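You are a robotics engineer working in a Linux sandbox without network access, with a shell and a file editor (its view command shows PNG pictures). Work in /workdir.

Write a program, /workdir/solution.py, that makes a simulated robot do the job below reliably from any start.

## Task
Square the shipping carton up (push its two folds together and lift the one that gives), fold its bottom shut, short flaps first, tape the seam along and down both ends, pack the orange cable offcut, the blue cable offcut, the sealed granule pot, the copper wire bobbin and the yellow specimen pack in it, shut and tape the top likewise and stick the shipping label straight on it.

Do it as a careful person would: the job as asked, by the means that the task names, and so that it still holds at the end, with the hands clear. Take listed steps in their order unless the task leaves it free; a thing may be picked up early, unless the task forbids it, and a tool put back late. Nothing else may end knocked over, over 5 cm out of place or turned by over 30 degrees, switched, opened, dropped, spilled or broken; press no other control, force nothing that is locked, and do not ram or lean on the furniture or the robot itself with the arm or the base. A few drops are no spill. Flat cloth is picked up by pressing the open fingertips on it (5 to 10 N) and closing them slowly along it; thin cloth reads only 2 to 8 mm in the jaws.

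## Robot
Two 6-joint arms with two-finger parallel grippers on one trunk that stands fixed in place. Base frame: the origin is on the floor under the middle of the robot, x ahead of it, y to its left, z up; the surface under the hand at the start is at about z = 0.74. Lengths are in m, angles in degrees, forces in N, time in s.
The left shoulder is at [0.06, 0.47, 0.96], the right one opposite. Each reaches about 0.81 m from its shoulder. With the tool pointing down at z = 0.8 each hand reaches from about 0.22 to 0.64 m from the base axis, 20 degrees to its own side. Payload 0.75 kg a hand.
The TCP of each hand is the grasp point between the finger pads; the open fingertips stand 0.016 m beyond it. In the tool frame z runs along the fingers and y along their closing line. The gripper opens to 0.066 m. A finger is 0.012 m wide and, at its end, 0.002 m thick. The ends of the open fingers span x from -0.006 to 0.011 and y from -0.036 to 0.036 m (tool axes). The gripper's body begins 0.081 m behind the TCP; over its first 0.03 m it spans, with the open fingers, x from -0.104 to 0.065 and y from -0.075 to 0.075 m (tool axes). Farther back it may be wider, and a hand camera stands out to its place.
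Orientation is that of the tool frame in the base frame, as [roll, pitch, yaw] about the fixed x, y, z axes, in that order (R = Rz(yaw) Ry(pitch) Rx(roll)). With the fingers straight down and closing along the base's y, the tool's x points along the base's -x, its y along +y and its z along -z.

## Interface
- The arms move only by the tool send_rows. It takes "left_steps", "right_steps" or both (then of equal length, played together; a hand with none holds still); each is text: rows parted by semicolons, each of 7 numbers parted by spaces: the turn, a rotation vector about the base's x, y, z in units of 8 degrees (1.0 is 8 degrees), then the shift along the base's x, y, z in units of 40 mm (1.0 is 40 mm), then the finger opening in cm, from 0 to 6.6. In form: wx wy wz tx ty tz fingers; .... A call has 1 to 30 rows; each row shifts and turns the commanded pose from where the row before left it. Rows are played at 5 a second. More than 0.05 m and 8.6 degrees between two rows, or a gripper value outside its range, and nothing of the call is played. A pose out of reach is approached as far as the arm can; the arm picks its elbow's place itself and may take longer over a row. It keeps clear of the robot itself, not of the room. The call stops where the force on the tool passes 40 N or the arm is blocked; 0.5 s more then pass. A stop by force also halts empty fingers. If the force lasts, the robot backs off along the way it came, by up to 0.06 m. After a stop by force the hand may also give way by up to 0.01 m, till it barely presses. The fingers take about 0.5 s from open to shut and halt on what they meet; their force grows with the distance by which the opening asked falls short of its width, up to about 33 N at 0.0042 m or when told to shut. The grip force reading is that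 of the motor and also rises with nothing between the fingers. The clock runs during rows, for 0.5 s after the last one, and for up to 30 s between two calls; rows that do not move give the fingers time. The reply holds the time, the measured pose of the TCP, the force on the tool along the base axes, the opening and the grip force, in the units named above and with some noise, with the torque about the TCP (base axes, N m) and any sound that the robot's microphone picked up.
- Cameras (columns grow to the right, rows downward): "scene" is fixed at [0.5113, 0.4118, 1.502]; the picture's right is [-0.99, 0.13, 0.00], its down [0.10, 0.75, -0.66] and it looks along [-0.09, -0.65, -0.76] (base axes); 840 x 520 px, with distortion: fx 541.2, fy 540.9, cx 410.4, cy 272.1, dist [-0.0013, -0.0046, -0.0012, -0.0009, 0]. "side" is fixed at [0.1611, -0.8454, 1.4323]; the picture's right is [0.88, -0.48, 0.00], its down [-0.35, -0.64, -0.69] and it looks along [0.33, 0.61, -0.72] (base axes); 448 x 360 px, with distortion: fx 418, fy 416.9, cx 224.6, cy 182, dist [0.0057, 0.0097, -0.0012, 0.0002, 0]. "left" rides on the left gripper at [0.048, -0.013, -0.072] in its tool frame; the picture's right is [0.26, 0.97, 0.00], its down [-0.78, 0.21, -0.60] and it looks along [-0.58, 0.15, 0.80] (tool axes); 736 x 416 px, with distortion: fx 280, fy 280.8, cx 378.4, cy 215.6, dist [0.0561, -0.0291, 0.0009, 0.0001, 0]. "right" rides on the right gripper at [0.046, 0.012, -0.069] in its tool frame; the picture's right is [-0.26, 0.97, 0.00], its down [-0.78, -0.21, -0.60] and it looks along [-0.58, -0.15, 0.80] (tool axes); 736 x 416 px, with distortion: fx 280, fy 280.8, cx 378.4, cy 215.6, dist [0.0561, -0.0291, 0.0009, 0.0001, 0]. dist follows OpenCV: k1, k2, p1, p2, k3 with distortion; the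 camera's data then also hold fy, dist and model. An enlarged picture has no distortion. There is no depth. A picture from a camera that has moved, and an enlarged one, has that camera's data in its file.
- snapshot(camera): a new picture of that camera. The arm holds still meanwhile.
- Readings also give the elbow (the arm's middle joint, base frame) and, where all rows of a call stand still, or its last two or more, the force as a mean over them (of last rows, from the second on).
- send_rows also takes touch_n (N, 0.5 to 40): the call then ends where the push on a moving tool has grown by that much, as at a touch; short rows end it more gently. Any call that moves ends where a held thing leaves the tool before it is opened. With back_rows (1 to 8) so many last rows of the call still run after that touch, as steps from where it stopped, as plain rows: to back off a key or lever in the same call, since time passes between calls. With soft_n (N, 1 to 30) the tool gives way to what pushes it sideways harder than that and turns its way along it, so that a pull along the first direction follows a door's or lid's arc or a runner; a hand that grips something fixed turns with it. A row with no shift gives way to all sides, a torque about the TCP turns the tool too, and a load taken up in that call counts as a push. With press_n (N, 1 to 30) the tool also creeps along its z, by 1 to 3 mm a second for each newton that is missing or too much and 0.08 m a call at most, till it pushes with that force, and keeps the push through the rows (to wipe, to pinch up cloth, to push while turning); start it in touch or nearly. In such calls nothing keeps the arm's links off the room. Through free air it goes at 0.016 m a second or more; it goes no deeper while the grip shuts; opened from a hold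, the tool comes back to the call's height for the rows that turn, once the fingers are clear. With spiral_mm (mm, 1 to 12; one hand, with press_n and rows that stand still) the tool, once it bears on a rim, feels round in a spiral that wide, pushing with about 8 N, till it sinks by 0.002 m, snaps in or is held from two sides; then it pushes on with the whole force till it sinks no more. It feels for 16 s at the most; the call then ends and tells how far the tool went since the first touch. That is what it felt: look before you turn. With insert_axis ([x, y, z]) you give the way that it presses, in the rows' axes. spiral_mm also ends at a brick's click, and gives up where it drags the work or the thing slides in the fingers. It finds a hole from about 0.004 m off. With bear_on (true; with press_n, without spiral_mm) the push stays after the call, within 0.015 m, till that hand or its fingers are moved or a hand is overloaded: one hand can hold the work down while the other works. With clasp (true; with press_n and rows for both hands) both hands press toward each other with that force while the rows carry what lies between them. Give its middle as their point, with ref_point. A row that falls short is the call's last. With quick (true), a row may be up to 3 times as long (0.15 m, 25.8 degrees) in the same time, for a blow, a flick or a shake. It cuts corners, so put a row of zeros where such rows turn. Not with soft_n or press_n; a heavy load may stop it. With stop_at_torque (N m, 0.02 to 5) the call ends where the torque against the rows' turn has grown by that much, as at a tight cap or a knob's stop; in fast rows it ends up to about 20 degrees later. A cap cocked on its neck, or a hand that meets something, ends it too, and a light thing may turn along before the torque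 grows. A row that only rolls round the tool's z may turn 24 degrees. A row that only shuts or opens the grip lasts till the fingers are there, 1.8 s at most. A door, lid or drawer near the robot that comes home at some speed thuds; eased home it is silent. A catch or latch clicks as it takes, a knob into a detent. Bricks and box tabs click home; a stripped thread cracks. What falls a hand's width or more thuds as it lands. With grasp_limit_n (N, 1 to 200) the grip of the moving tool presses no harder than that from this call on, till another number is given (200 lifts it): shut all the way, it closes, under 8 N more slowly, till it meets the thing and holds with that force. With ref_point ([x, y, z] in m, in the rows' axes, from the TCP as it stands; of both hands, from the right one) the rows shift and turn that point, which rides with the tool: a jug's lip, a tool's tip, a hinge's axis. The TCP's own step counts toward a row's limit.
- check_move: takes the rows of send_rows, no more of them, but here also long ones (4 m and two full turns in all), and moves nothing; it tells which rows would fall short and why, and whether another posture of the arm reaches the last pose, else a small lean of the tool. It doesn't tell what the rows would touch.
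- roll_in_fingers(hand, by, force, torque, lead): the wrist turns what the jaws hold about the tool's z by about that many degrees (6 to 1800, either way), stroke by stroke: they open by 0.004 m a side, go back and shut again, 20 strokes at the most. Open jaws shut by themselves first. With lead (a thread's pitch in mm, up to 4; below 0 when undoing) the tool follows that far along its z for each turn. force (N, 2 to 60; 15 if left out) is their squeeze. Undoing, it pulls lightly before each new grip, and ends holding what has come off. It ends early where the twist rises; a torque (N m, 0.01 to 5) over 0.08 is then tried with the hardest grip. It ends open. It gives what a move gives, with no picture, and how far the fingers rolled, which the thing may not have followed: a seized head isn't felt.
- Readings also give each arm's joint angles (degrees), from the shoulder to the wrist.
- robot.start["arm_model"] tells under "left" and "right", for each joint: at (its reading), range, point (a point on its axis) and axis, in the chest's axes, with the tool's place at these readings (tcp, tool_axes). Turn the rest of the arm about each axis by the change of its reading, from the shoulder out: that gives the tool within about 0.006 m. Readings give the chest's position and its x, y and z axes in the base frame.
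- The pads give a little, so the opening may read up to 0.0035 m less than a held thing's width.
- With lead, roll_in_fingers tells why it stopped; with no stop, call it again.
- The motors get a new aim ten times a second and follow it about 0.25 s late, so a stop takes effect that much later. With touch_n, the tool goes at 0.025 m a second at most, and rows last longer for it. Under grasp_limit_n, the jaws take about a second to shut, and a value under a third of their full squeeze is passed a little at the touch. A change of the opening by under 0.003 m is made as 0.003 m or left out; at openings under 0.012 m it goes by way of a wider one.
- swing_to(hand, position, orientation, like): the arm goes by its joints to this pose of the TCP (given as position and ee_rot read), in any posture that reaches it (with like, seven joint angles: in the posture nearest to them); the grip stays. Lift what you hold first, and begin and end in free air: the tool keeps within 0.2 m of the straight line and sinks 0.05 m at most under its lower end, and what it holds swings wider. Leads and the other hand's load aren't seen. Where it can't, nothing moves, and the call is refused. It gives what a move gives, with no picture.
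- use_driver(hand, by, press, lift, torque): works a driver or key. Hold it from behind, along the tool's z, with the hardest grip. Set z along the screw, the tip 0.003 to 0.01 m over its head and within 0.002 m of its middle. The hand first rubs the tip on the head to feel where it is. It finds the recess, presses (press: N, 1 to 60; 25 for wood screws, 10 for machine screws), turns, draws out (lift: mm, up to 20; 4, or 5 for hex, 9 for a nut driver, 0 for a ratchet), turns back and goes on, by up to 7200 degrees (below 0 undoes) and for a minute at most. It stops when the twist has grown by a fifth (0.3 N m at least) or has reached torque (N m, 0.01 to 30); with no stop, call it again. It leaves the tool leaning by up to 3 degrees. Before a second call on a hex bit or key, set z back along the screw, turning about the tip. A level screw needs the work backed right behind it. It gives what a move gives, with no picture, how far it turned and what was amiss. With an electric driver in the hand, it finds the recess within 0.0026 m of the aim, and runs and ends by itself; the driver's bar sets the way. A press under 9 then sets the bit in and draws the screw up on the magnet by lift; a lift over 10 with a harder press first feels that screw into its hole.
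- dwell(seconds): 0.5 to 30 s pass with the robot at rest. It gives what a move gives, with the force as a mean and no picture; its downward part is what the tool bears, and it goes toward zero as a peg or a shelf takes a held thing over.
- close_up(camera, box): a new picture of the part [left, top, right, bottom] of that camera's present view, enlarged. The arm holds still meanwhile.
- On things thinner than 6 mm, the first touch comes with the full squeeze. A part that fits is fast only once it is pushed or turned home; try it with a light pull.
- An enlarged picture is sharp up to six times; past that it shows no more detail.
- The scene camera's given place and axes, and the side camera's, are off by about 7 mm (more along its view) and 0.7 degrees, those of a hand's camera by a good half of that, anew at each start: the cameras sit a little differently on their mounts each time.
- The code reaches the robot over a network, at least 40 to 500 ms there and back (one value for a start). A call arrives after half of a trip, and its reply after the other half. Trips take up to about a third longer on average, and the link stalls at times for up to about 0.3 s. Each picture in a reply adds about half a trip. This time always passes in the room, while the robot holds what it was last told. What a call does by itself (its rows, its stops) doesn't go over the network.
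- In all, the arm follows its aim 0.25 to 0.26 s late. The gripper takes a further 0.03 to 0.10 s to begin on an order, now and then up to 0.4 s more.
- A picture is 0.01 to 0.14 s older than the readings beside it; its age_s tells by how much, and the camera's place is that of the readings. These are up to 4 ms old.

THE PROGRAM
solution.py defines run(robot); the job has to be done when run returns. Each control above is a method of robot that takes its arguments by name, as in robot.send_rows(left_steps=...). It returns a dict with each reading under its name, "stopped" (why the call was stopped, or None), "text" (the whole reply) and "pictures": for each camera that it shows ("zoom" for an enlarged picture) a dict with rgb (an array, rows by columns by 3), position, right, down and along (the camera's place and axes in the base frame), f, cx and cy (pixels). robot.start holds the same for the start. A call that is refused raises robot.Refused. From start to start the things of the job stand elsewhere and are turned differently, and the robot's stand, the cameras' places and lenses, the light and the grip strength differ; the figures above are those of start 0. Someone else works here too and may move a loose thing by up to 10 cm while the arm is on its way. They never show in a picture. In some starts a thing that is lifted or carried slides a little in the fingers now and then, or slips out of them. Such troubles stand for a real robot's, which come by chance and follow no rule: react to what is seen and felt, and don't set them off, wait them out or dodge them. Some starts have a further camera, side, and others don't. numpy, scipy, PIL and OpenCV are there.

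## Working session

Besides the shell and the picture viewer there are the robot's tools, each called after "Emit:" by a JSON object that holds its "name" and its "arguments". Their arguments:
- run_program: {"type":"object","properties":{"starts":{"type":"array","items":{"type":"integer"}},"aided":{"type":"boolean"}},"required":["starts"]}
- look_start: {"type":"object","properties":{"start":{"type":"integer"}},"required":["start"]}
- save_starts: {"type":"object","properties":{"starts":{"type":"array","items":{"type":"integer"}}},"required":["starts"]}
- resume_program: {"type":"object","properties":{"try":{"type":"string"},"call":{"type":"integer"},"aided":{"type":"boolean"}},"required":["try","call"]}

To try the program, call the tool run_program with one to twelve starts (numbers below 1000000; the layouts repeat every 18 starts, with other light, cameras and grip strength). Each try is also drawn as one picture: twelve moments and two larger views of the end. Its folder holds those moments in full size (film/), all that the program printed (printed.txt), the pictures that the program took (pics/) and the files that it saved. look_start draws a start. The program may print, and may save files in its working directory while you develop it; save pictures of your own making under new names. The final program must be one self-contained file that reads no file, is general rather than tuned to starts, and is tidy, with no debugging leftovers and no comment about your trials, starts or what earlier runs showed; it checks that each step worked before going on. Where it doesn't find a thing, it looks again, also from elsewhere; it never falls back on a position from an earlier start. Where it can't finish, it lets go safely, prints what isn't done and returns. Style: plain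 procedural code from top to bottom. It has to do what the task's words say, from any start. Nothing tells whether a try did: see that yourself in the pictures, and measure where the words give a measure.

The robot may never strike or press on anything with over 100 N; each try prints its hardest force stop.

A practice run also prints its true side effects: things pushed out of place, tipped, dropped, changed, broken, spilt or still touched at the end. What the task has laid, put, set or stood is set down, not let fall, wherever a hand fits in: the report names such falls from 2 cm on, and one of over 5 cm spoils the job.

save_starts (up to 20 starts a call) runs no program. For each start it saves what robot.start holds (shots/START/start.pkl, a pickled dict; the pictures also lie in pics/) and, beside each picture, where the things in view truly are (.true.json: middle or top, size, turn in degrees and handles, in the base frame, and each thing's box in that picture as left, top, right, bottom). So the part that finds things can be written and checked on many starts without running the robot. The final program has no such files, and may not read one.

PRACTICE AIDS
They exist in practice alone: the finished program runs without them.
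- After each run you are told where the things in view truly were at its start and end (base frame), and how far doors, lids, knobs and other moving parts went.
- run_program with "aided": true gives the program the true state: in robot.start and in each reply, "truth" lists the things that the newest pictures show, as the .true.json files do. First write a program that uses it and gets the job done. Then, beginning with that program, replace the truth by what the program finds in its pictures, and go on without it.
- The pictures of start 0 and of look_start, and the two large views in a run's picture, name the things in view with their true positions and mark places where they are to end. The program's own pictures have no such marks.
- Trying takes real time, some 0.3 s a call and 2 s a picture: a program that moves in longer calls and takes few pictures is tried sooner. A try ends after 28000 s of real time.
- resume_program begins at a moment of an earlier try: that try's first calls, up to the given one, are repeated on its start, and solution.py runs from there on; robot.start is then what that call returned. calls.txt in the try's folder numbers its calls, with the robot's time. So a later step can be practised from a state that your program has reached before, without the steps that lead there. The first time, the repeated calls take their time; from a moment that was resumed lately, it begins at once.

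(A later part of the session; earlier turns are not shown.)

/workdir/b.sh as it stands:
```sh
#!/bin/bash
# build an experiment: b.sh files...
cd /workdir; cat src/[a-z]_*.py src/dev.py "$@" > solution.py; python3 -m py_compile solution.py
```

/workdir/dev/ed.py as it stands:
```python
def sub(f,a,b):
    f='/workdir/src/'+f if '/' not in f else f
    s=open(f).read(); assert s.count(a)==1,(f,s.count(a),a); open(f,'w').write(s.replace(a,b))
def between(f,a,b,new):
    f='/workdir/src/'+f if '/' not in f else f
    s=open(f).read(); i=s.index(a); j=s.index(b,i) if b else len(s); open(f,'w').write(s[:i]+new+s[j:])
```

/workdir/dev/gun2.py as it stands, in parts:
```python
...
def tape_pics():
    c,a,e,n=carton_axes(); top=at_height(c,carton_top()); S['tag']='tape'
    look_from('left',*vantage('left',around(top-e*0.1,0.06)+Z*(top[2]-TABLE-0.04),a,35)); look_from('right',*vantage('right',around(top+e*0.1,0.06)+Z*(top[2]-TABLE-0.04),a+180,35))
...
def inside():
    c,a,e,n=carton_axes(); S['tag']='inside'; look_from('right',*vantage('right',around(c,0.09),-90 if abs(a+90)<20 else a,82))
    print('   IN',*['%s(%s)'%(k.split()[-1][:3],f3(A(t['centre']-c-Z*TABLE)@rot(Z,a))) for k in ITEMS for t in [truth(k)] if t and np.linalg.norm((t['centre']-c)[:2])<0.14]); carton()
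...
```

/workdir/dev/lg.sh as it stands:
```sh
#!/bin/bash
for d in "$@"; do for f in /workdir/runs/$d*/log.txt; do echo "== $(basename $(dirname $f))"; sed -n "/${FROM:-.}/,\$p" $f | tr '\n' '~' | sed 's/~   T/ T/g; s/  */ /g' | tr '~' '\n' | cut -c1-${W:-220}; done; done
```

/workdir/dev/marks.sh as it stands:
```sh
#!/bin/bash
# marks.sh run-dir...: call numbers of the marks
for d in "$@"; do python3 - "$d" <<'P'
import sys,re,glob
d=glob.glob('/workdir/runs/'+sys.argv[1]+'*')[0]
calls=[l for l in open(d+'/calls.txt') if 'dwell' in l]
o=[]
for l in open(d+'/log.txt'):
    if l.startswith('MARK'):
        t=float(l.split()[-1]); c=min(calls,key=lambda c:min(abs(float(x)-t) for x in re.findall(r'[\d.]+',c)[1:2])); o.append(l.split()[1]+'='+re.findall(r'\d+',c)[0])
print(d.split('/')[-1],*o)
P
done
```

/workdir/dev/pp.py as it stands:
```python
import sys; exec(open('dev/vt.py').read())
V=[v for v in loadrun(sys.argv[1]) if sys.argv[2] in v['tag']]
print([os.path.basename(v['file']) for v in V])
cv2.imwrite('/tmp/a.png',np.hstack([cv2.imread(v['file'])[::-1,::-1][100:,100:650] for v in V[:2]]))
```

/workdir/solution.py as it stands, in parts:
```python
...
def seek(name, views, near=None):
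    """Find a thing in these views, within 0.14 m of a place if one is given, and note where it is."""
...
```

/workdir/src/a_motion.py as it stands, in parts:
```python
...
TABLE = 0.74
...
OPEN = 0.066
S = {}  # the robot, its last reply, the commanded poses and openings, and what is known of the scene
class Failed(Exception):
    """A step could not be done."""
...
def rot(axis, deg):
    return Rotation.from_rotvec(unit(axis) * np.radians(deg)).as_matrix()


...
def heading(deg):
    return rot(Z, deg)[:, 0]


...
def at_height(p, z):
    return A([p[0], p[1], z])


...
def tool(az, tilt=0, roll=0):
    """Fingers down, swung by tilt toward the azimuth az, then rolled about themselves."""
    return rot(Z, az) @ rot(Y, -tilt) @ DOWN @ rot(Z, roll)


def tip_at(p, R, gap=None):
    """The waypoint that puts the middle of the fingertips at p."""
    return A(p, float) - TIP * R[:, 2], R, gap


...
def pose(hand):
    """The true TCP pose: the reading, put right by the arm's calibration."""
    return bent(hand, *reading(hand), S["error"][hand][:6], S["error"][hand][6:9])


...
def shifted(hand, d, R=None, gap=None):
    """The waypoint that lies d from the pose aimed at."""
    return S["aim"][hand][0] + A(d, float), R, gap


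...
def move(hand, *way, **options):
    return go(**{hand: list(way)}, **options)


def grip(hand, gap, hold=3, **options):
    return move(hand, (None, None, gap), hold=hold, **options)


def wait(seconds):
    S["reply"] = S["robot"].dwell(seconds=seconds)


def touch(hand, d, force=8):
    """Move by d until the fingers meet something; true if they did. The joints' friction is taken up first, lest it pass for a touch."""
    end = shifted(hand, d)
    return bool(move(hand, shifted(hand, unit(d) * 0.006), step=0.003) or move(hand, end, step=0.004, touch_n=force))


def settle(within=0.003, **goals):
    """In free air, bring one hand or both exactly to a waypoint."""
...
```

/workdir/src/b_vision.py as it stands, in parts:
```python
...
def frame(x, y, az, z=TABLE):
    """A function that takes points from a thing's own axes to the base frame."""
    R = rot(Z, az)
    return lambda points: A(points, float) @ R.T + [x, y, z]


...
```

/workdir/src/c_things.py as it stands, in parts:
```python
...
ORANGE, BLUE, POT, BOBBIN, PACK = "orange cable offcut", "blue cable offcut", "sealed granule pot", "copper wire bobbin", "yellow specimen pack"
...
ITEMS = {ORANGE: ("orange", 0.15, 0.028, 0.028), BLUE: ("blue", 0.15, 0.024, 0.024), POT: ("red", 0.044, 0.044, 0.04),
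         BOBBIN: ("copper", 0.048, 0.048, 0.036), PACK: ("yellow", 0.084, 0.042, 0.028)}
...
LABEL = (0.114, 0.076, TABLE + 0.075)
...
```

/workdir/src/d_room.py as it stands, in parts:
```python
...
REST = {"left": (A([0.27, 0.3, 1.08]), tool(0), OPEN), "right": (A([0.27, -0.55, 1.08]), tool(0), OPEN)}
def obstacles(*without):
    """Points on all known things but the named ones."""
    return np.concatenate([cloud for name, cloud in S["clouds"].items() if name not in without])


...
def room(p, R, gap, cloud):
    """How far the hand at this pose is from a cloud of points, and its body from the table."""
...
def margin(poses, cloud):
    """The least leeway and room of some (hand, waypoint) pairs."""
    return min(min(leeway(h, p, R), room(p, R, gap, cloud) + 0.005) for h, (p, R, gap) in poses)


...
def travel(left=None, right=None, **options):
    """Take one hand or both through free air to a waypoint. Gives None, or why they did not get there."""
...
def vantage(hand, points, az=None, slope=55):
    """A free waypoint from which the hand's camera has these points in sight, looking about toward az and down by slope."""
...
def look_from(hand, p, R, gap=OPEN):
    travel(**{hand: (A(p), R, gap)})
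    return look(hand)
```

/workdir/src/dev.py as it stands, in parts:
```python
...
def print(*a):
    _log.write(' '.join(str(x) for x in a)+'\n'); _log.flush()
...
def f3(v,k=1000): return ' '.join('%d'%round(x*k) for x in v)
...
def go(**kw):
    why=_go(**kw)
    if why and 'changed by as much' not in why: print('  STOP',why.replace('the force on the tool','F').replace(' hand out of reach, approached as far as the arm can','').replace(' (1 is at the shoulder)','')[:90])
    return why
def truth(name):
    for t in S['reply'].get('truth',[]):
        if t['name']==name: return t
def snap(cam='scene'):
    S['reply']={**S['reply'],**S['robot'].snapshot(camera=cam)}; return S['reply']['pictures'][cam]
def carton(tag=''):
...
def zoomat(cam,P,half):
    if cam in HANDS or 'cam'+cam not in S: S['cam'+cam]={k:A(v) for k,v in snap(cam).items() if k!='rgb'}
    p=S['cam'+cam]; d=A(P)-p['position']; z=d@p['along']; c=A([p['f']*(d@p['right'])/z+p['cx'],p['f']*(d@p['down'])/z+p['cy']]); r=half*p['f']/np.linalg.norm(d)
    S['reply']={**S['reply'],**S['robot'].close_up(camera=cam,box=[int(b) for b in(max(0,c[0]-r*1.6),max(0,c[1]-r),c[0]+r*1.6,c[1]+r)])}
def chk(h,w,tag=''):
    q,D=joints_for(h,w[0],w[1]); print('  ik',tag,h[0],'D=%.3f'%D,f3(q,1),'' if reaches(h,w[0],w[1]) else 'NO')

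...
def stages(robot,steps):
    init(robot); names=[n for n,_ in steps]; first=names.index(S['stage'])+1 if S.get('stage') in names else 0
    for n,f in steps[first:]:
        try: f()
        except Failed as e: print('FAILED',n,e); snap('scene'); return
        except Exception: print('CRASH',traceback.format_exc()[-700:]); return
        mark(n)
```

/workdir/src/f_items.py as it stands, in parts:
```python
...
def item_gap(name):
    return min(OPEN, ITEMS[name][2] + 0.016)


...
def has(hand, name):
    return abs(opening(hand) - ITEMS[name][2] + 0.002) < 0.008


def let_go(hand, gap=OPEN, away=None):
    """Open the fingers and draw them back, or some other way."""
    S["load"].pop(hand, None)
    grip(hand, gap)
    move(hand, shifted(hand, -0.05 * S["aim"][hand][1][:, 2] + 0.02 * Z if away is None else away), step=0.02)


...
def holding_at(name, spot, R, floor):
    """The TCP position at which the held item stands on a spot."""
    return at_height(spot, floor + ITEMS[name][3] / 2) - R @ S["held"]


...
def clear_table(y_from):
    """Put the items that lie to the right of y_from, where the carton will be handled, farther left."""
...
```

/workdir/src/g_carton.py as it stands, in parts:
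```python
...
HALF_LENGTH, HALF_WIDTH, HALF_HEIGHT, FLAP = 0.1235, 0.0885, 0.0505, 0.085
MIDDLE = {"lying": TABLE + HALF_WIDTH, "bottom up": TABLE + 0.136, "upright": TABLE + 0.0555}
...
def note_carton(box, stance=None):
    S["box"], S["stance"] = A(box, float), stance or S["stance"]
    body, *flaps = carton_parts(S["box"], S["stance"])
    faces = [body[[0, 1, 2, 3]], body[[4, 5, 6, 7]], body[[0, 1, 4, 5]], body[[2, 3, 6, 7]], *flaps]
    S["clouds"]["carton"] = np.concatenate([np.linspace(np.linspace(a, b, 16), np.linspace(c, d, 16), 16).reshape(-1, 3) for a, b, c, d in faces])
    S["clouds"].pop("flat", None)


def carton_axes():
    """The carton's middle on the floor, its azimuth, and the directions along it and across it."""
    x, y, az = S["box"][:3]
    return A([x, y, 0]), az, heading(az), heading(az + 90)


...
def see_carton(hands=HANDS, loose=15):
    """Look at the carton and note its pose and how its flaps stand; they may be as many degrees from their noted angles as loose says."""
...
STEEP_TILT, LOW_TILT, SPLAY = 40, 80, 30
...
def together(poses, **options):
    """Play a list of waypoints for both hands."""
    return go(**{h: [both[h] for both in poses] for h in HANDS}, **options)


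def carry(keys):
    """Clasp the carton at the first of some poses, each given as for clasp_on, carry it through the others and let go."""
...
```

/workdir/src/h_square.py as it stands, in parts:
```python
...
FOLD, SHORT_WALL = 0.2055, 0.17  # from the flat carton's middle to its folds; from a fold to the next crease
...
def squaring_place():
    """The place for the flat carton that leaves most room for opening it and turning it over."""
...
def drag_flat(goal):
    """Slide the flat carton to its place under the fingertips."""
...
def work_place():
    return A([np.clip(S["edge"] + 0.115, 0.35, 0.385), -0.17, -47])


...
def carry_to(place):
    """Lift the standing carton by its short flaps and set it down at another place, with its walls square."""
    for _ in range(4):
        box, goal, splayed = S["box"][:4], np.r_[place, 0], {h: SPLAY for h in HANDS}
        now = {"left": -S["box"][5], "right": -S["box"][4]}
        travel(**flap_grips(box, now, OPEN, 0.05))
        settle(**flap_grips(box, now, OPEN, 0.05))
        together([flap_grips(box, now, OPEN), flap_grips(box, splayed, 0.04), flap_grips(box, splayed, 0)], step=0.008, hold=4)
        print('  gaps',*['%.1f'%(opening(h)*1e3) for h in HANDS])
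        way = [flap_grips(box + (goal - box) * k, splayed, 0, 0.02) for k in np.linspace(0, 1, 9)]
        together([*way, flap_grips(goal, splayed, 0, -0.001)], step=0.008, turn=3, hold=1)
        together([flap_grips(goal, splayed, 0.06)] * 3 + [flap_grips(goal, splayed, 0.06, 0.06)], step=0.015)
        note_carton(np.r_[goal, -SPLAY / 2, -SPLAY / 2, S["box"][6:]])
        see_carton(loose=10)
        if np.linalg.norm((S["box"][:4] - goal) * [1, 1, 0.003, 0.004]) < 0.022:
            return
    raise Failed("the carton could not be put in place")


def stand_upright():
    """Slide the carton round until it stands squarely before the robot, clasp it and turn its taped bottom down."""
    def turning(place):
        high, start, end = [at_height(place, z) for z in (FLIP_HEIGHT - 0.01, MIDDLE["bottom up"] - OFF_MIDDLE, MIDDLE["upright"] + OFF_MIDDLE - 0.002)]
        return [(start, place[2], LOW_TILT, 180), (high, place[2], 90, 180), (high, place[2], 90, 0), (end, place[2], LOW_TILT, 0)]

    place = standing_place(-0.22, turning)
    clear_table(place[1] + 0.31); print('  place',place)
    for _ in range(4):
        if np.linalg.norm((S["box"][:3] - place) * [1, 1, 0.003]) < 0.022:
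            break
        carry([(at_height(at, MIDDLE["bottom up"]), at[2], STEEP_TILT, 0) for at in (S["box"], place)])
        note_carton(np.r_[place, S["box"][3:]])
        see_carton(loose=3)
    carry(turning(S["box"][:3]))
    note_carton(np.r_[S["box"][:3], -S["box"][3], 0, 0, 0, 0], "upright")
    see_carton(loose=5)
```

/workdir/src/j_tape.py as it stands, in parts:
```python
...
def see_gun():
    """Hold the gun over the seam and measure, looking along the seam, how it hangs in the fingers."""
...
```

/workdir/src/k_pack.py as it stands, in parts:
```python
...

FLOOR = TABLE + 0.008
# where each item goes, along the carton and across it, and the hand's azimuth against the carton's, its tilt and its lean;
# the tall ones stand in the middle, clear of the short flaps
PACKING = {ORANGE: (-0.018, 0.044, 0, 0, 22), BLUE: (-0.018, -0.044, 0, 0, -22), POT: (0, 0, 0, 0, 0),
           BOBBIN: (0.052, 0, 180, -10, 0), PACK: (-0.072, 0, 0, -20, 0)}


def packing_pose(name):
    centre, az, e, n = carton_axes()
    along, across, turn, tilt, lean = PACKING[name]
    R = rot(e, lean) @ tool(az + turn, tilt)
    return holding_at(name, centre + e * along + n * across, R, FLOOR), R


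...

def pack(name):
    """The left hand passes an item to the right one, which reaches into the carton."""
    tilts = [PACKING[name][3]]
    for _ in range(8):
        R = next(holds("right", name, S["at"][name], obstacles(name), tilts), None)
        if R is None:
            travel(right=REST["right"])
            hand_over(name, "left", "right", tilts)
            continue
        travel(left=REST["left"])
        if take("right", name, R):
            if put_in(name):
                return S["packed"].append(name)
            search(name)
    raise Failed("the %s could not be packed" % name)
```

```bash
cd /workdir && cat > src/i_flaps.py <<'E'


# ---------------------------------------------------------------- the flaps

def carton_top():
    return MIDDLE[S["stance"]] + HALF_HEIGHT + 0.003


def bend_pair(out, hinge, facing, angles, seconds):
    """Bend two opposite flaps at once, hold them so that the creases take it, and ease them back. False if they jam on the way.

    The right hand takes the flap that lies toward out. Hinge is the hinges' distance from the middle and their depth below the top;
    facing gives a hand's orientation at a fold angle; angles are those to begin at, to bend to and to come back to."""
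    middle, ways = at_height(S["box"], carton_top() - hinge[1]), {"left": -out, "right": out}
    first, last, back = angles

    def on_flaps(t):
        return {h: tip_at(middle + way * hinge[0] + rot(np.cross(way, Z), t) @ (0.064 * Z + 0.004 * way), facing(h, t), 0) for h, way in ways.items()}

    def bend(a, b):
        return together([on_flaps(t) for t in np.linspace(a, b, int(abs(b - a) / 6) + 2)])

    if travel(**{h: (p + Z * 0.05, R, gap) for h, (p, R, gap) in on_flaps(first).items()}):
        return False
    together([on_flaps(first)], step=0.015)
    for a, b in zip(*[np.linspace(first, last, 9)[k:] for k in (0, 1)]):
        jammed = bend(a, b) or sum((pose(h)[0] - S["aim"][h][0]) @ way for h, way in ways.items()) > 0.042; show(int(b)) if b>last-1 or jammed else None
        if jammed:
            break
    else:
        show('bent')
        wait(seconds)
    bend(b, first if jammed else back)
    go(**{h: [shifted(h, way * 0.02), shifted(h, way * 0.03 + Z * 0.08)] for h, way in ways.items()})
    return not jammed


def fold_short_flaps():
    """They spring back by two fifths, so they are bent far into the carton; the long flaps would jam on them else."""
    _, az, e, _ = carton_axes()

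    def facing(hand, t):
        return tool(az, np.interp(t, (90, 140), (36, 23))) if hand == "left" else tool(az + 180, 18)

    bend_pair(e, (0.12, 0.006), facing, (min(S["box"][4:6]) - 22, 147, 70), 30)
    note_carton(np.r_[S["box"][:4], 88, 88, S["box"][6:]])
    see_carton()
    return min(S["box"][4:6]) > 70


def fold_long_flaps():
    _, az, _, n = carton_axes()

    def facing(hand, _):
        return tool(az - 38, 48) if hand == "left" else tool(az + 127, 40)

    folded = bend_pair(-n, (0.0865, 0.002), facing, (min(S["box"][6:]) - 28, 98, 35), 5)
    note_carton(np.r_[S["box"][:6], [53 if folded else 8] * 2])
    see_carton()
    return min(S["box"][6:]) > 40


def shut_flaps():
    for _ in range(4):
        if np.linalg.norm((S["box"][:3] - work_place()) * [1, 1, 0.003]) > 0.04:
            slide_to(work_place())
        if fold_short_flaps() and fold_long_flaps():
            return
    raise Failed("the flaps could not be folded shut")
E
python3 - <<'E'
exec(open('dev/ed.py').read())
sub('src/k_pack.py','''# where each item goes, along the carton and across it, and the hand's azimuth against the carton's, its tilt and its lean;
# the tall ones stand in the middle, clear of the short flaps
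PACKING = {ORANGE: (-0.018, 0.044, 0, 0, 22), BLUE: (-0.018, -0.044, 0, 0, -22), POT: (0, 0, 0, 0, 0),
           BOBBIN: (0.052, 0, 180, -10, 0), PACK: (-0.072, 0, 0, -20, 0)}''','''# where each item goes: along the carton, across it and above its floor, and the hand's tilt and lean;
# the two tall ones stand on each other in the middle, clear of the short flaps
PACKING = {ORANGE: (-0.024, 0.047, 0, 0, 23), BLUE: (-0.024, -0.047, 0, 0, -23), POT: (0.002, 0, -0.003, 0, 0),
           BOBBIN: (0.002, 0, 0.037, 0, 0), PACK: (-0.071, 0, 0, -13, 0)}''')
sub('src/k_pack.py','''    along, across, turn, tilt, lean = PACKING[name]
    R = rot(e, lean) @ tool(az + turn, tilt)
    return holding_at(name, centre + e * along + n * across, R, FLOOR), R''','''    along, across, up, tilt, lean = PACKING[name]
    R = rot(e, lean) @ tool(az, tilt)
    return holding_at(name, centre + e * along + n * across, R, FLOOR + up), R''')
sub('src/k_pack.py','FLOOR = TABLE + 0.008','FLOOR = TABLE + 0.006')
sub('src/h_square.py','''def stand_upright():''','''def slide_to(place):
    """Clasp the standing carton by its end walls and slide it to another place."""
    for _ in range(4):
        if np.linalg.norm((S["box"][:3] - place) * [1, 1, 0.003]) < 0.022:
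            return
        carry([(at_height(at, MIDDLE[S["stance"]]), at[2], STEEP_TILT, 0) for at in (S["box"], place)])
        note_carton(np.r_[place, S["box"][3:]])
        see_carton(loose=3)


def stand_upright():''')
sub('src/h_square.py','''    for _ in range(4):
        if np.linalg.norm((S["box"][:3] - place) * [1, 1, 0.003]) < 0.022:
            break
        carry([(at_height(at, MIDDLE["bottom up"]), at[2], STEEP_TILT, 0) for at in (S["box"], place)])
        note_carton(np.r_[place, S["box"][3:]])
        see_carton(loose=3)
    carry(turning''','''    slide_to(place)
    carry(turning''')
E
cat > dev/s1.py <<'E'
def plan(): S['goal']=squaring_place(); print('goal',S['goal']); clear_table(max(0.03,S['goal'][1]+FOLD+0.14))
def taping(k): return [('gun'+k,take_gun),('seen'+k,lambda:(see_gun(),print(S['gun']))),('taped'+k,tape_seam),('back'+k,put_gun_back),('pics'+k,lambda:(see_carton(),tape_pics()))]
STEPS=[('survey',survey),('cleared',plan),('dragged',lambda:drag_flat(S['goal'])),('opened',open_flat),('stood',stand_bottom_up),('atwork',lambda:carry_to(work_place())),
 ('longs',shut_flaps),*taping(''),('upright',stand_upright),*[('p'+k.split()[0],lambda k=k:(pack(k),inside())) for k in ITEMS],('atwork2',lambda:(carry_to(work_place()),inside())),('longs2',shut_flaps),*taping('2')]
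_s0=show
def show(t,*a):
    _s0(t,*a)
    if t in(136,'bent'): snap('scene'); carton()
def run(robot): stages(robot,STEPS)
E
sed -i '/^def creep/,$d' dev/gun2.py; ./b.sh dev/gun2.py dev/s1.py
```

```text
(no output)
```

Emit:
{"name": "resume_program", "arguments": {"try": "067_start25", "call": 289, "aided": true}}

```text
start 25: the program ran to its end; ended at 743 s after 48 calls; force stops 0; side effects: ship orange is still touched; picture: runs/072_start25/film.png
truly, at the start (base frame, m): shipping carton middle [0.439, -0.29, 0.742], turned -89.0 degrees; orange cable offcut middle [0.369, 0.113, 0.754], turned -89.0 degrees; shipping carton inside top [0.395, -0.291, 0.828], turned -89.0 degrees; blue cable offcut middle [0.449, -0.012, 0.752], turned -10.0 degrees; sealed granule pot middle [0.495, 0.064, 0.76], turned 109.0 degrees; copper wire bobbin middle [0.409, -0.092, 0.758], turned 73.0 degrees; yellow specimen pack middle [0.644, 0.076, 0.754], turned 4.0 degrees; shipping label middle [0.599, -0.072, 0.815], turned -92.0 degrees; spindle tube middle [0.55, 0.7, 0.788], turned -90.0 degrees; drum stave middle [0.511, 0.783, 0.792], turned 180.0 degrees; shipping carton left bottom flap middle [0.349, -0.256, 0.749], turned to 0.0 degrees (shut 90.0, open 0.0); drum stave middle [0.553, 0.783, 0.792], turned 180.0 degrees; shipping carton front bottom flap middle [0.345, -0.291, 0.742], turned to 0.0 degrees (shut 90.0, open 0.0); shipping carton left wall middle [0.439, -0.255, 0.749], turned to 2.0 degrees (shut 90.0, open 0.0); drum stave middle [0.595, 0.783, 0.792], turned 180.0 degrees; shipping carton left top flap middle [0.529, -0.254, 0.749], turned to 0.0 degrees (shut 90.0, open 0.0)
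truly, at the end (base frame, m): shipping carton middle [0.485, -0.237, 0.792], turned -91.0 degrees; orange cable offcut middle [0.45, -0.207, 0.967], turned -93.0 degrees; shipping carton inside top [0.398, -0.235, 0.748], turned -91.0 degrees; blue cable offcut middle [0.425, 0.161, 0.752], turned 50.0 degrees; sealed granule pot middle [0.374, 0.208, 0.76], turned 106.0 degrees; copper wire bobbin middle [0.553, 0.284, 0.758], turned 73.0 degrees; yellow specimen pack middle [0.644, 0.076, 0.754], turned 4.0 degrees; shipping label middle [0.599, -0.072, 0.815], turned -92.0 degrees; shipping carton front top flap middle [0.486, -0.237, 0.886], turned to -0.9 degrees (shut 90.0, open 0.0); shipping carton left top flap middle [0.401, -0.115, 0.882], turned to 0.0 degrees (shut 90.0, open 0.0); shipping carton back top flap middle [0.312, -0.237, 0.886], turned to 0.7 degrees (shut 90.0, open 0.0); shipping carton right top flap middle [0.395, -0.358, 0.882], turned to 0.0 degrees (shut 90.0, open 0.0); shipping carton left wall middle [0.401, -0.115, 0.792], turned to 88.6 degrees (shut 90.0, open 0.0); shipping carton back wall middle [0.311, -0.237, 0.792], turned to 91.4 degrees (shut 90.0, open 0.0); shipping carton front bottom flap middle [0.442, -0.236, 0.742], turned to 90.2 degrees (shut 90.0, open 0.0); shipping carton left bottom flap middle [0.401, -0.158, 0.746], turned to 89.9 degrees (shut 90.0, open 0.0)
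truly, parts that move: shipping carton left bottom flap turns from 90 (shut) to 0 (open) degrees: 0 at the start, 0 to 89.9 on the way, 89.9 at the end; shipping carton front bottom flap turns from 90 (shut) to 0 (open) degrees: 0 at the start, 0 to 90.2 on the way, 90.2 at the end; shipping carton left wall turns from 90 (shut) to 0 (open) degrees: 2 at the start, 2 to 88.6 on the way, 88.6 at the end; shipping carton left top flap turns from 90 (shut) to 0 (open) degrees: 0 at the start, 0 to 0 on the way, 0 at the end; shipping carton back top flap turns from 90 (shut) to 0 (open) degrees: 0.7 at the start, 0.7 to 0.7 on the way, 0.7 at the end; shipping carton front top flap turns from 90 (shut) to 0 (open) degrees: -0.4 at the start, -0.9 to -0.4 on the way, -0.9 at the end; shipping carton right top flap turns from 90 (shut) to 0 (open) degrees: 0 at the start, 0 to 0 on the way, 0 at the end; shipping carton back wall turns from 90 (shut) to 0 (open) degrees: 91.4 at the start, 91.4 to 91.4 on the way, 91.4 at the end
```

```bash
cd /workdir; W=200 dev/lg.sh 072 | grep -v "^ BOX\|^ in r\|^ touched"; dev/marks.sh 072
```

```text
== 072_start25
resumed 067_start25 0.0003 upright
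 [671] take left orange cab True tilt 0 gap 27.2
 set left 392 0 60 True
 [701] take right orange cab True tilt 0 gap 27.9
FAILED porange the orange cable offcut would not go into the carton
072_start25
```

```bash
cd /workdir && W=200 dev/lg.sh 072 | tail -12; grep -A14 "take right orange" runs/068_start25/log.txt | cut -c1-150; python3 - <<'E'
import cv2,glob,numpy as np
f=sorted(glob.glob('/workdir/runs/072_start25/pics/*_left.png'))[-1]; g=sorted(glob.glob('/workdir/runs/072_start25/film/*'))
print(f,g)
E
```

```text
== 072_start25
resumed 067_start25 0.0003 upright
 [671] take left orange cab True tilt 0 gap 27.2
 set left 392 0 60 True
 [701] take right orange cab True tilt 0 gap 27.9
 BOX upright 393 -241 -92 0 1 1 4 3 agree 0.75 T C(484 -237 792) yaw-91 W=89 bb=90 rb=90
 in r(459 -218 817) e(9 0 19) F(1 0 18)
 BOX upright 395 -233 -93 -5 3 0 4 3 agree 0.76 T C(484 -237 792) yaw-91 W=89 bb=90 rb=90
 in r(462 -210 817) e(10 0 19) F(0 -4 19)
 BOX upright 394 -232 -93 -5 5 0 3 4 agree 0.76 T C(485 -237 792) yaw-91 W=89 bb=90 rb=90
 in r(458 -208 815) e(6 2 18) F(3 0 16)
FAILED porange the orange cable offcut would not go into the carton
  [701] take right orange cab True tilt 0 gap 27.9
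  BOX upright 394 -239 -92 2 1 3 4 3 agree 0.74
   T  C(484 -237 792) yaw-91 W=89 fb=90 lb=90
  in r(452 -216 815) e(6 3 17) F(2 -3 18)
  BOX upright 394 -240 -92 2 0 3 4 4 agree 0.77
   T  C(484 -237 792) yaw-91 W=89 fb=90 lb=90
  in r(444 -219 799) e(0 1 1) F(3 1 2)
  down r(443 -221 750) e(-1 0 2) F(-2 -2 4)
   IN off(-20 54 21)
   T  C(485 -237 792) yaw-91 W=89 lb=90
MARK porange t= 744.1
  [760] take left blue cable True tilt 0 gap 24.8
  set left 372 0 79 True
  [791] take right blue cable True tilt 0 gap 24.8
  BOX upright 396 -240 -92 1 1 3 4 2 agree 0.86
/workdir/runs/072_start25/pics/384_left.png ['/workdir/runs/072_start25/film/00_652s.png', '/workdir/runs/072_start25/film/01_652s.png', '/workdir/runs/072_start25/film/02_686s.png', '/workdir/runs/072_start25/film/03_686s.png', '/workdir/runs/072_start25/film/04_686s.png', '/workdir/runs/072_start25/film/05_724s.png', '/workdir/runs/072_start25/film/06_724s.png', '/workdir/runs/072_start25/film/07_743s.png', '/workdir/runs/072_start25/film/08_743s.png', '/workdir/runs/072_start25/film/09_743s.png', '/workdir/runs/072_start25/film/10_743s.png', '/workdir/runs/072_start25/film/11_743s.png']
```

View /workdir/runs/072_start25/film.png

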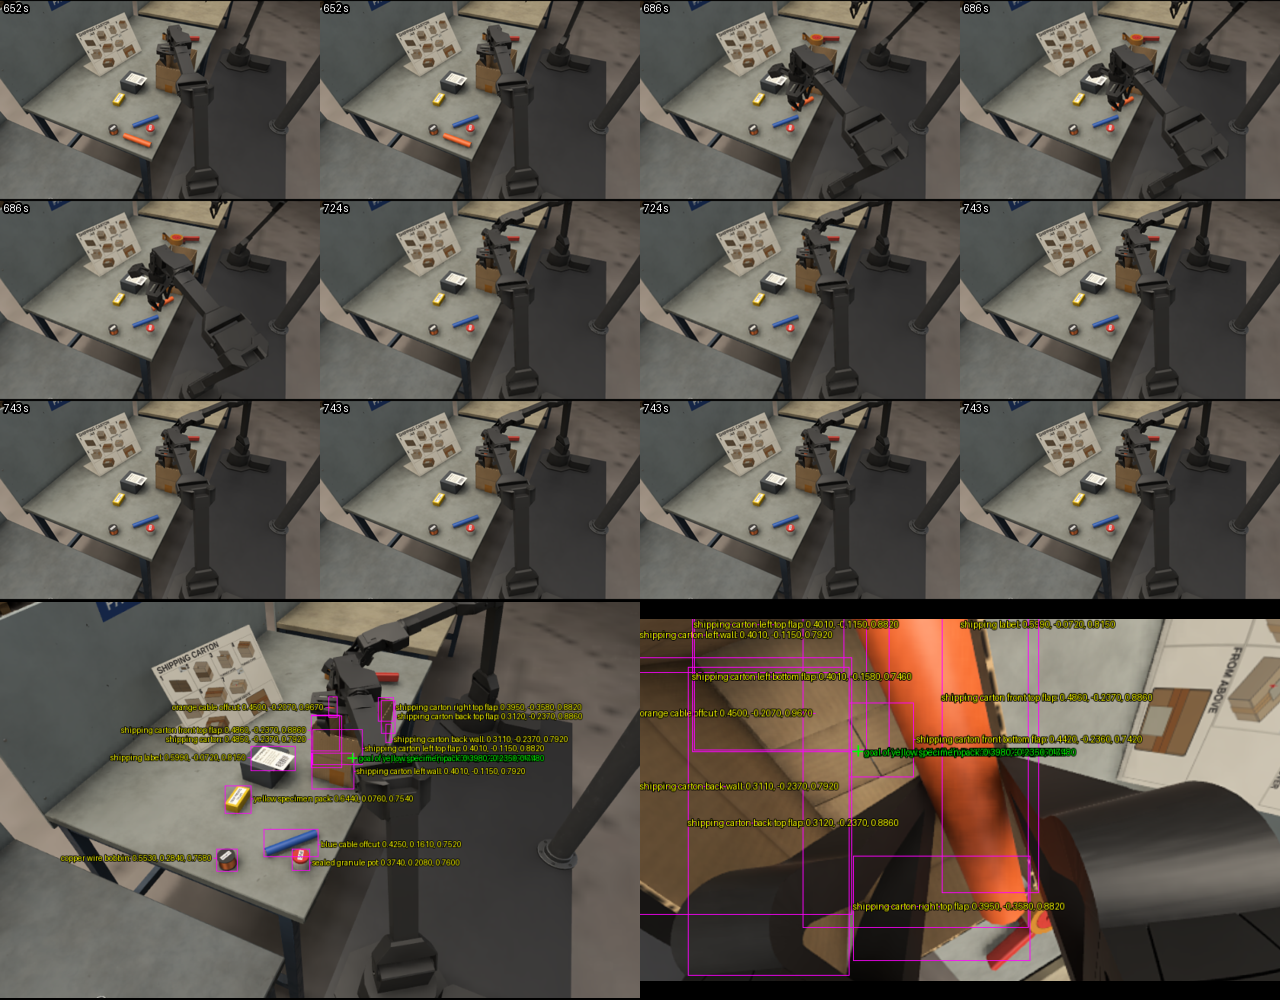

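```bash
cd /workdir && python3 - <<'E'
exec(open('dev/ed.py').read())
between('src/k_pack.py','def packing_pose(name):','def pack(name):','''def way_in(name, aside):
    """Waypoints over the carton, just above its flaps, between them, and with the held item in its place; the hand enters in the middle."""
    centre, az, e, n = carton_axes()
    along, across, up, tilt, lean = PACKING[name]
    entering, placing = tool(az, 1.5 * tilt), rot(e, lean) @ tool(az, tilt)
    p = holding_at(name, centre + e * along + n * aside, entering, FLOOR)
    end = holding_at(name, centre + e * along + n * across, placing, FLOOR + up)
    return (p + Z * 0.21, entering), (p + Z * (0.135 + up / 2), entering), (p + Z * (0.055 + up / 3), entering), (end + Z * 0.014, placing)


def put_in(name):
    """Lower the item that the right hand holds into the carton and let go; true if it got there."""
    for aside in (0, -0.006, 0.006, -0.012, 0.012):
        travel(right=way_in(name, aside)[0])
        see_carton(["left"], 5)
        over, above, between, low = way_in(name, aside)
        if not has("right", name):
            break
        move("right", over, above, step=0.015)
        settle(right=above)
        for point in (between, low):
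            move("right", point, step=0.008, turn=3); show('in','right')
            if pose("right")[0][2] > point[0][2] + 0.009:
                break
        else:
            touch("right", -Z * 0.015, 12); show('down','right')
            there = has("right", name)
            grip("right", item_gap(name))
            move("right", low, between, step=0.008, turn=3)
            let_go("right", item_gap(name), over[0] - between[0])
            return there
        move("right", between, over, step=0.02)
    if has("right", name):
        raise Failed("the %s would not go into the carton" % name)
    let_go("right", OPEN, Z * 0.02)
    return False


''')
E
sed -n '/^def way_in/,$p' src/k_pack.py | tail -22 | head -8; cat dev/ed.py; ./b.sh dev/gun2.py dev/s1.py
```

```text
        move("right", between, over, step=0.02)
    if has("right", name):
        raise Failed("the %s would not go into the carton" % name)
    let_go("right", OPEN, Z * 0.02)
    return False


def pack(name):
def sub(f,a,b):
    f='/workdir/src/'+f if '/' not in f else f
    s=open(f).read(); assert s.count(a)==1,(f,s.count(a),a); open(f,'w').write(s.replace(a,b))
def between(f,a,b,new):
    f='/workdir/src/'+f if '/' not in f else f
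    s=open(f).read(); i=s.index(a); j=s.index(b,i) if b else len(s); open(f,'w').write(s[:i]+new+s[j:])
```

```bash
cd /workdir && python3 - <<'E'
exec(open('dev/ed.py').read())
sub('k_pack.py','''            grip("right", item_gap(name))
            move("right", low, between, step=0.008, turn=3)
            let_go("right", item_gap(name), over[0] - between[0])
''','''            let_go("right", item_gap(name), Z * 0.045)
            move("right", above, over, step=0.02)
''')
E
./b.sh dev/gun2.py dev/s1.py
```

```text
(no output)
```

Emit:
{"name": "resume_program", "arguments": {"try": "067_start25", "call": 289, "aided": true}}

```text
start 25: the program ran to its end; ended at 1372 s after 334 calls; force stops 0; side effects: none; picture: runs/073_start25/film.png
truly, at the start (base frame, m): shipping carton middle [0.439, -0.29, 0.742], turned -89.0 degrees; orange cable offcut middle [0.369, 0.113, 0.754], turned -89.0 degrees; shipping carton inside top [0.395, -0.291, 0.828], turned -89.0 degrees; blue cable offcut middle [0.449, -0.012, 0.752], turned -10.0 degrees; sealed granule pot middle [0.495, 0.064, 0.76], turned 109.0 degrees; copper wire bobbin middle [0.409, -0.092, 0.758], turned 73.0 degrees; yellow specimen pack middle [0.644, 0.076, 0.754], turned 4.0 degrees; shipping label middle [0.599, -0.072, 0.815], turned -92.0 degrees; spindle tube middle [0.55, 0.7, 0.788], turned -90.0 degrees; drum stave middle [0.511, 0.783, 0.792], turned 180.0 degrees; shipping carton left bottom flap middle [0.349, -0.256, 0.749], turned to 0.0 degrees (shut 90.0, open 0.0); drum stave middle [0.553, 0.783, 0.792], turned 180.0 degrees; shipping carton front bottom flap middle [0.345, -0.291, 0.742], turned to 0.0 degrees (shut 90.0, open 0.0); shipping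 carton left wall middle [0.439, -0.255, 0.749], turned to 2.0 degrees (shut 90.0, open 0.0); drum stave middle [0.595, 0.783, 0.792], turned 180.0 degrees; shipping carton left top flap middle [0.529, -0.254, 0.749], turned to 0.0 degrees (shut 90.0, open 0.0)
truly, at the end (base frame, m): shipping carton middle [0.453, -0.108, 0.792], turned -49.0 degrees; orange cable offcut middle [0.409, -0.119, 0.76], turned -47.0 degrees; blue cable offcut middle [0.334, -0.184, 0.759], turned -51.0 degrees; sealed granule pot middle [0.39, -0.174, 0.763], turned -4.0 degrees; copper wire bobbin middle [0.396, -0.173, 0.801], turned -35.0 degrees; yellow specimen pack middle [0.344, -0.115, 0.761], turned -140.0 degrees; shipping label middle [0.599, -0.072, 0.815], turned -92.0 degrees; shipping carton right top flap middle [0.44, -0.226, 0.838], turned to 91.4 degrees (shut 90.0, open 0.0); shipping carton right wall middle [0.469, -0.258, 0.792], turned to 88.6 degrees (shut 90.0, open 0.0); shipping carton left top flap middle [0.338, -0.106, 0.839], turned to 90.3 degrees (shut 90.0, open 0.0); shipping carton left wall middle [0.309, -0.075, 0.792], turned to 88.6 degrees (shut 90.0, open 0.0); shipping carton right bottom flap middle [0.44, -0.226, 0.745], turned to 89.7 degrees (shut 90.0, open 0.0); shipping carton back top flap middle [0.357, -0.196, 0.843], turned to 90.1 degrees (shut 90.0, open 0.0); shipping carton front top flap middle [0.421, -0.136, 0.843], turned to 90.3 degrees (shut 90.0, open 0.0); shipping carton back wall middle [0.325, -0.225, 0.792], turned to 91.4 degrees (shut 90.0, open 0.0); label feeder middle [0.625, -0.074, 0.777], turned -92.0 degrees
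truly, parts that move: shipping carton left bottom flap turns from 90 (shut) to 0 (open) degrees: 0 at the start, 0 to 89.9 on the way, 89.7 at the end; shipping carton front bottom flap turns from 90 (shut) to 0 (open) degrees: 0 at the start, 0 to 90.2 on the way, 90 at the end; shipping carton left wall turns from 90 (shut) to 0 (open) degrees: 2 at the start, 2 to 88.7 on the way, 88.6 at the end; shipping carton left top flap turns from 90 (shut) to 0 (open) degrees: 0 at the start, -30.3 to 137.3 on the way, 90.3 at the end; shipping carton back top flap turns from 90 (shut) to 0 (open) degrees: 0.7 at the start, -0.4 to 90.3 on the way, 90.1 at the end; shipping carton front top flap turns from 90 (shut) to 0 (open) degrees: -0.4 at the start, -0.4 to 90.3 on the way, 90.3 at the end; shipping carton right top flap turns from 90 (shut) to 0 (open) degrees: 0 at the start, -35 to 150.1 on the way, 91.4 at the end; shipping carton back wall turns from 90 (shut) to 0 (open) degrees: 91.4 at the start, 91.3 to 91.5 on the way, 91.4 at the end
```

```bash
cd /workdir; W=200 dev/lg.sh 073 | grep -v "^ BOX\|^ in r\|^ touched\|^ set\|take left"; dev/marks.sh 073
```

```text
== 073_start25
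resumed 067_start25 0.0003 upright
 [699] take right orange cab False tilt 0 gap 43.9
 [710] take right orange cab True tilt 9 gap 28.9
 down r(442 -216 755) e(0 2 1) F(0 1 2)
 IN off(-26 42 21) T C(484 -237 792) yaw-91 W=89 bb=90
MARK porange t= 743.4
 [789] take right blue cable True tilt 0 gap 24.8
 down r(342 -214 752) e(-1 0 5) F(-8 -6 9)
 IN off(-27 41 21) off(-26 -51 19) T C(484 -237 792) yaw-91 W=89 lb=90
MARK pblue t= 823.3
 [866] take right sealed gra True tilt 0 gap 39.8
 down r(388 -242 760) e(0 -1 3) F(1 0 8)
 IN off(-25 51 21) off(-24 -48 19) pot(5 2 24) T C(483 -238 792) yaw-91 W=89 bb=90 rt=-2
MARK psealed t= 898.0
 [944] take right copper wir True tilt 0 gap 42.2
 down r(393 -244 794) e(-1 -2 4) F(2 1 7)
 IN off(-28 50 21) off(-26 -49 19) pot(3 1 24) bob(5 5 62) T C(483 -238 792) yaw-91 W=89 bb=90 rb=90
MARK pcopper t= 975.0
 [1029] take right yellow spe True tilt 15 gap 41.5
 down r(391 -166 763) e(-4 1 6) F(-2 -2 13)
 IN off(-28 50 21) off(-26 -49 19) pot(3 0 24) bob(6 4 62) pac(-72 2 21) T C(483 -238 792) yaw-91 W=89 bb=90 rb=90
MARK pyellow t= 1061.7
 STOP left: row 16 (row 16: the arm is stretched; short by 0.006 m and 4.0 degrees)
 STOP left: row 1 (row 1: the arm is stretched; short by 0.006 m and 1.0 degrees)
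 gaps 2.4 2.4
 gaps 2.7 2.7
 IN off(-24 48 20) off(-23 -52 19) pot(5 -2 23) bob(8 3 61) pac(-69 1 21) T C(453 -109 792) yaw-48 W=89 bb=90 lt=-13 rt=-16
MARK atwork2 t= 1114.5
 147 l(343 -110 802) e(7 -1 11) F(9 -16 2) r(437 -229 794) e(-6 3 2) F(-10 -1 5)
 bent l(343 -110 802) e(7 -1 11) F(9 -16 2) r(437 -229 794) e(-6 3 2) F(-10 -1 5) T C(453 -109 792) yaw-48 W=89 bb=90 fb=90 lb=90 rb=90 lt=137 rt=146
 98 l(410 -151 856) e(6 2 13) F(2 -1 7) r(370 -181 848) e(0 2 5) F(-4 -6 18)
 bent l(410 -151 856) e(6 2 13) F(2 -1 7) r(370 -181 848) e(0 2 5) F(-4 -6 18) T C(454 -109 792) yaw-49 W=89 fb=90 rb=90 bt=90 ft=86 lt=90 rt=92
MARK longs2 t= 1205.5
MARK gun2 t= 1233.5
[49.8751 -0.0354 -0.0018 0.0001 -0.0015]
MARK seen2 t= 1246.3
 hold l(386 -180 849) e(-2 -11 40) F(-3 8 17)
 
 rip
 cmd 127 -40 61 | est 138 2 -41 F 20 10 -8 | true 140 1 -44 phi 59 a 49 tw 0 box 389 -166 -49
 
 rip, rip, rip, rip
 cmd 122 20 61 | est 124 -1 18 F -1 -2 -10 | true 130 -2 9 phi 58 a 49 tw 2 box 388 -165 -49
 cmd 104 35 0 | est 108 0 37 F 6 11 -1 | true 117 0 34 phi 0 a 49 tw 0 box 388 -165 -49
 cmd 104 12 0 | est 104 6 9 F 5 8 13 | true 110 -2 7 phi 0 a 47 tw 0 box 388 -165 -49
 
 rip, rip, rip
 cmd 40 12 0 | est 42 2 9 F 3 8 6 | true 47 -7 8 phi 0 a 46 tw 0 box 388 -165 -49
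 
 rip, rip, rip, rip, rip, rip
 
 rip, rip
 cmd -118 12 -5 | est -115 2 9 F 5 -7 1 | true -111 -7 8 phi -4 a 47 tw -1 box 388 -165 -49
 cmd -149 15 -68 | est -148 1 16 F 14 -9 -3 | true -138 -10 18 phi -68 a 46 tw 0 box 388 -165 -49
 hold l(390 -175 849) e(2 -6 40) F(3 -3 18)
 cmd -149 -18 -68 | est -147 1 -17 F -3 2 -2 | true -138 -9 -15 phi -68 a 46 tw 0 box 388 -165 -49
 
 rip
 cmd -127 -18 -68 | est -137 2 -18 F -19 8 -8 | true -133 -9 -24 phi -64 a 46 tw -3 box 388 -165 -49
 
 rip, snap, rip
 cmd -122 -55 -68 | est -131 1 -55 F -10 1 0 | true -134 -9 -70 phi -60 a 47 tw -7 box 388 -165 -49
 
 snap
 cmd -175 80 -25 | est -177 4 79 F 0 0 -10 | true -185 2 75 phi -20 a 49 tw -6 box 388 -165 -49
MARK taped2 t= 1334.7
MARK back2 t= 1354.7
MARK pics2 t= 1372.4
073_start25 porange=339 pblue=380 psealed=421 pcopper=465 pyellow=509 atwork2=530 longs2=565 gun2=577 seen2=582 taped2=608 back2=614 pics2=623
```

```bash
cd /workdir && python3 dev/pp.py 073_start25 tape; cat dev/vt.py | head -40
```

```text
['681_left.png', '683_right.png']
# offline test bench for the vision code
import sys,pickle,glob,os,json,time; sys.path.insert(0,'/workdir')
import lib
for _f in sorted(glob.glob('/workdir/src/[a-y]_*.py')): exec(compile(open(_f).read(),_f,'exec'))
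np.set_printoptions(precision=2,suppress=True,linewidth=200)
def reset(): S.clear(); S.update(error={h:np.zeros(15) for h in HANDS},grey={},fingers={},eye={},at={},clouds={},load={},packed=[])
def img(v): return np.clip(v['rgb']*160,0,255).astype(np.uint8)[:,:,::-1].copy()
def draw(v,shape,im=None,col=(0,255,0)):
    im=img(v) if im is None else im
    for colour,parts in shape:
        c=project(v,np.concatenate(parts)); i,j,t,p,n=outline(v,c,[len(q) for q in parts],2.5)
        for q in p: cv2.circle(im,tuple(np.int32(q*16)),16,col,-1,cv2.LINE_AA,4)
    return im
def topview(v,x0,x1,y0,y1,z,res):
    g=np.stack(np.meshgrid(np.arange(y1,y0,-res),np.arange(x1,x0,-res)),-1)[...,::-1]; P=np.concatenate([g,np.full(g.shape[:2]+(1,),z)],-1)
    return cv2.remap(img(v),np.float32(project(v,P)),None,cv2.INTER_CUBIC)
def load44(s):
    reset(); d=f'/workdir/runs/044_start{s}'; T=[t for t in pickle.load(open(d+'/truth.pkl','rb')) if t['name']=='shipping carton'][0]; V=[]
    for f,(h,r,cam,sl) in zip([f for f in sorted(glob.glob(d+'/pics/*[t].png')) if '/000' not in f],pickle.load(open(d+'/rec.pkl','rb'))):
        S['reply']=r; V.append(view_of(h,lib.loadpic(f)))
    return V,T
def loadrun(d,tags=None):
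    """views of a run, with the calibration they had (or the last one)"""
    reset(); d=glob.glob('/workdir/runs/'+d+'*')[0]; L=pickle.load(open(d+'/looks.pkl','rb')); V=[]
    fs=sorted([f for f in glob.glob(d+'/pics/*.png') if '/000' not in f and 'zoom' not in f],key=lambda s:int(os.path.basename(s).split('_')[0]))
    js=[(f,json.load(open(f[:-4]+'.json'))['position']) for f in fs]
    for l in L:
        k=[i for i,(f,p) in enumerate(js) if f.endswith(l['camera']+'.png') and np.abs(A(p)-l['at']).max()<2e-4]
        if not k: continue
        f=js.pop(k[0])[0]; S['reply']=l['reply']; S['grey'].update(l['grey']); S['error']=l['error']
        if tags and not any(t in l['tag'] for t in tags): continue
        v=view_of(l['camera'],lib.loadpic(f)); v.update(tag=l['tag'],truth={t['name']:t for t in l['reply'].get('truth',[])},extra=l['extra'],file=f,reply=l['reply']); V.append(v)
    for h in HANDS:
        s=[v['bright'] for v in V if v['camera']==h and v['tag']=='survey']
        if s and 'finger_mask' in globals(): S['fingers'][h]=finger_mask([v for v in V if v['camera']==h and v['tag']=='survey'])
    return V
```

View /tmp/a.png

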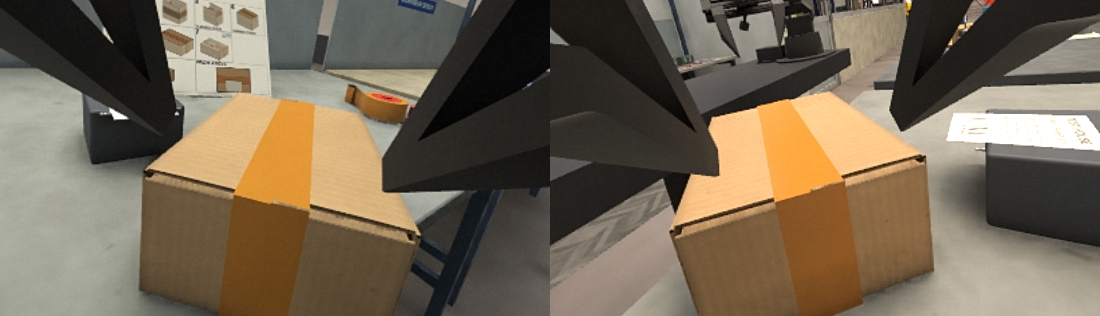

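```bash
cd /workdir && cat > dev/l1.py <<'E'
def lab(tag=''):
    snap('scene'); t=truth('shipping label') 
    if t is None: snap('side'); t=truth('shipping label')
    f=truth('label feeder')
    print('   L',tag,t and {k:v for k,v in t.items() if k not in('name','box')},f and f3(f['centre']))
OFF,LT=-55,82
def pinch(place,z,roll,gap):
    return tip_at(frame(*place,z)((-0.045,0.016,0)),tool(place[2]+OFF,LT,roll),gap)
def take_label():
    S['tag']='label'; travel(right=REST['right'])
    print(S['at']['label'],seek('label',[look_from('left',*vantage('left',S['clouds']['label'],None,60))]),S['at']['label'])
    place=S['at']['label']; centre,az,e,n=carton_axes(); goal=np.r_[(centre+0.042*n)[:2],az]
    for roll in (90,-90):
        w=pinch(place,LABEL[2],roll,0.024); chk('left',w); print(room(*w,obstacles('label')),room(w[0]-0.04*w[1][:,2],*w[1:],obstacles())); chk('left',pinch(goal,carton_top()+0.012,roll,0))
    roll=S['roll']=max((90,-90),key=lambda r:margin([('left',pinch(place,LABEL[2],r,0.024)),('left',pinch(goal,carton_top()+0.03,r,0))],obstacles('label')))
    p,R,g=pinch(place,LABEL[2],roll,0.024); back=p-0.04*R[:,2]
    travel(left=(back,R,g)); settle(left=(back,R)); move('left',(p,),step=0.008,hold=1); show('at','left'); zoomat('side',p,0.1); lab()
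    grip('left',0,hold=4); show('shut','left'); lab()
    u=heading(place[2])
    for d in (Z*0.012-u*0.003,Z*0.015-u*0.008,Z*0.02-u*0.02,Z*0.03-u*0.02):
        move('left',shifted('left',d),step=0.004,hold=1); show('up','left'); lab(); zoomat('side',p,0.1)
STEPS=[('pics2',None),('lab',take_label)]
E
./b.sh dev/gun2.py dev/s1.py dev/l1.py
```

```text
(no output)
```

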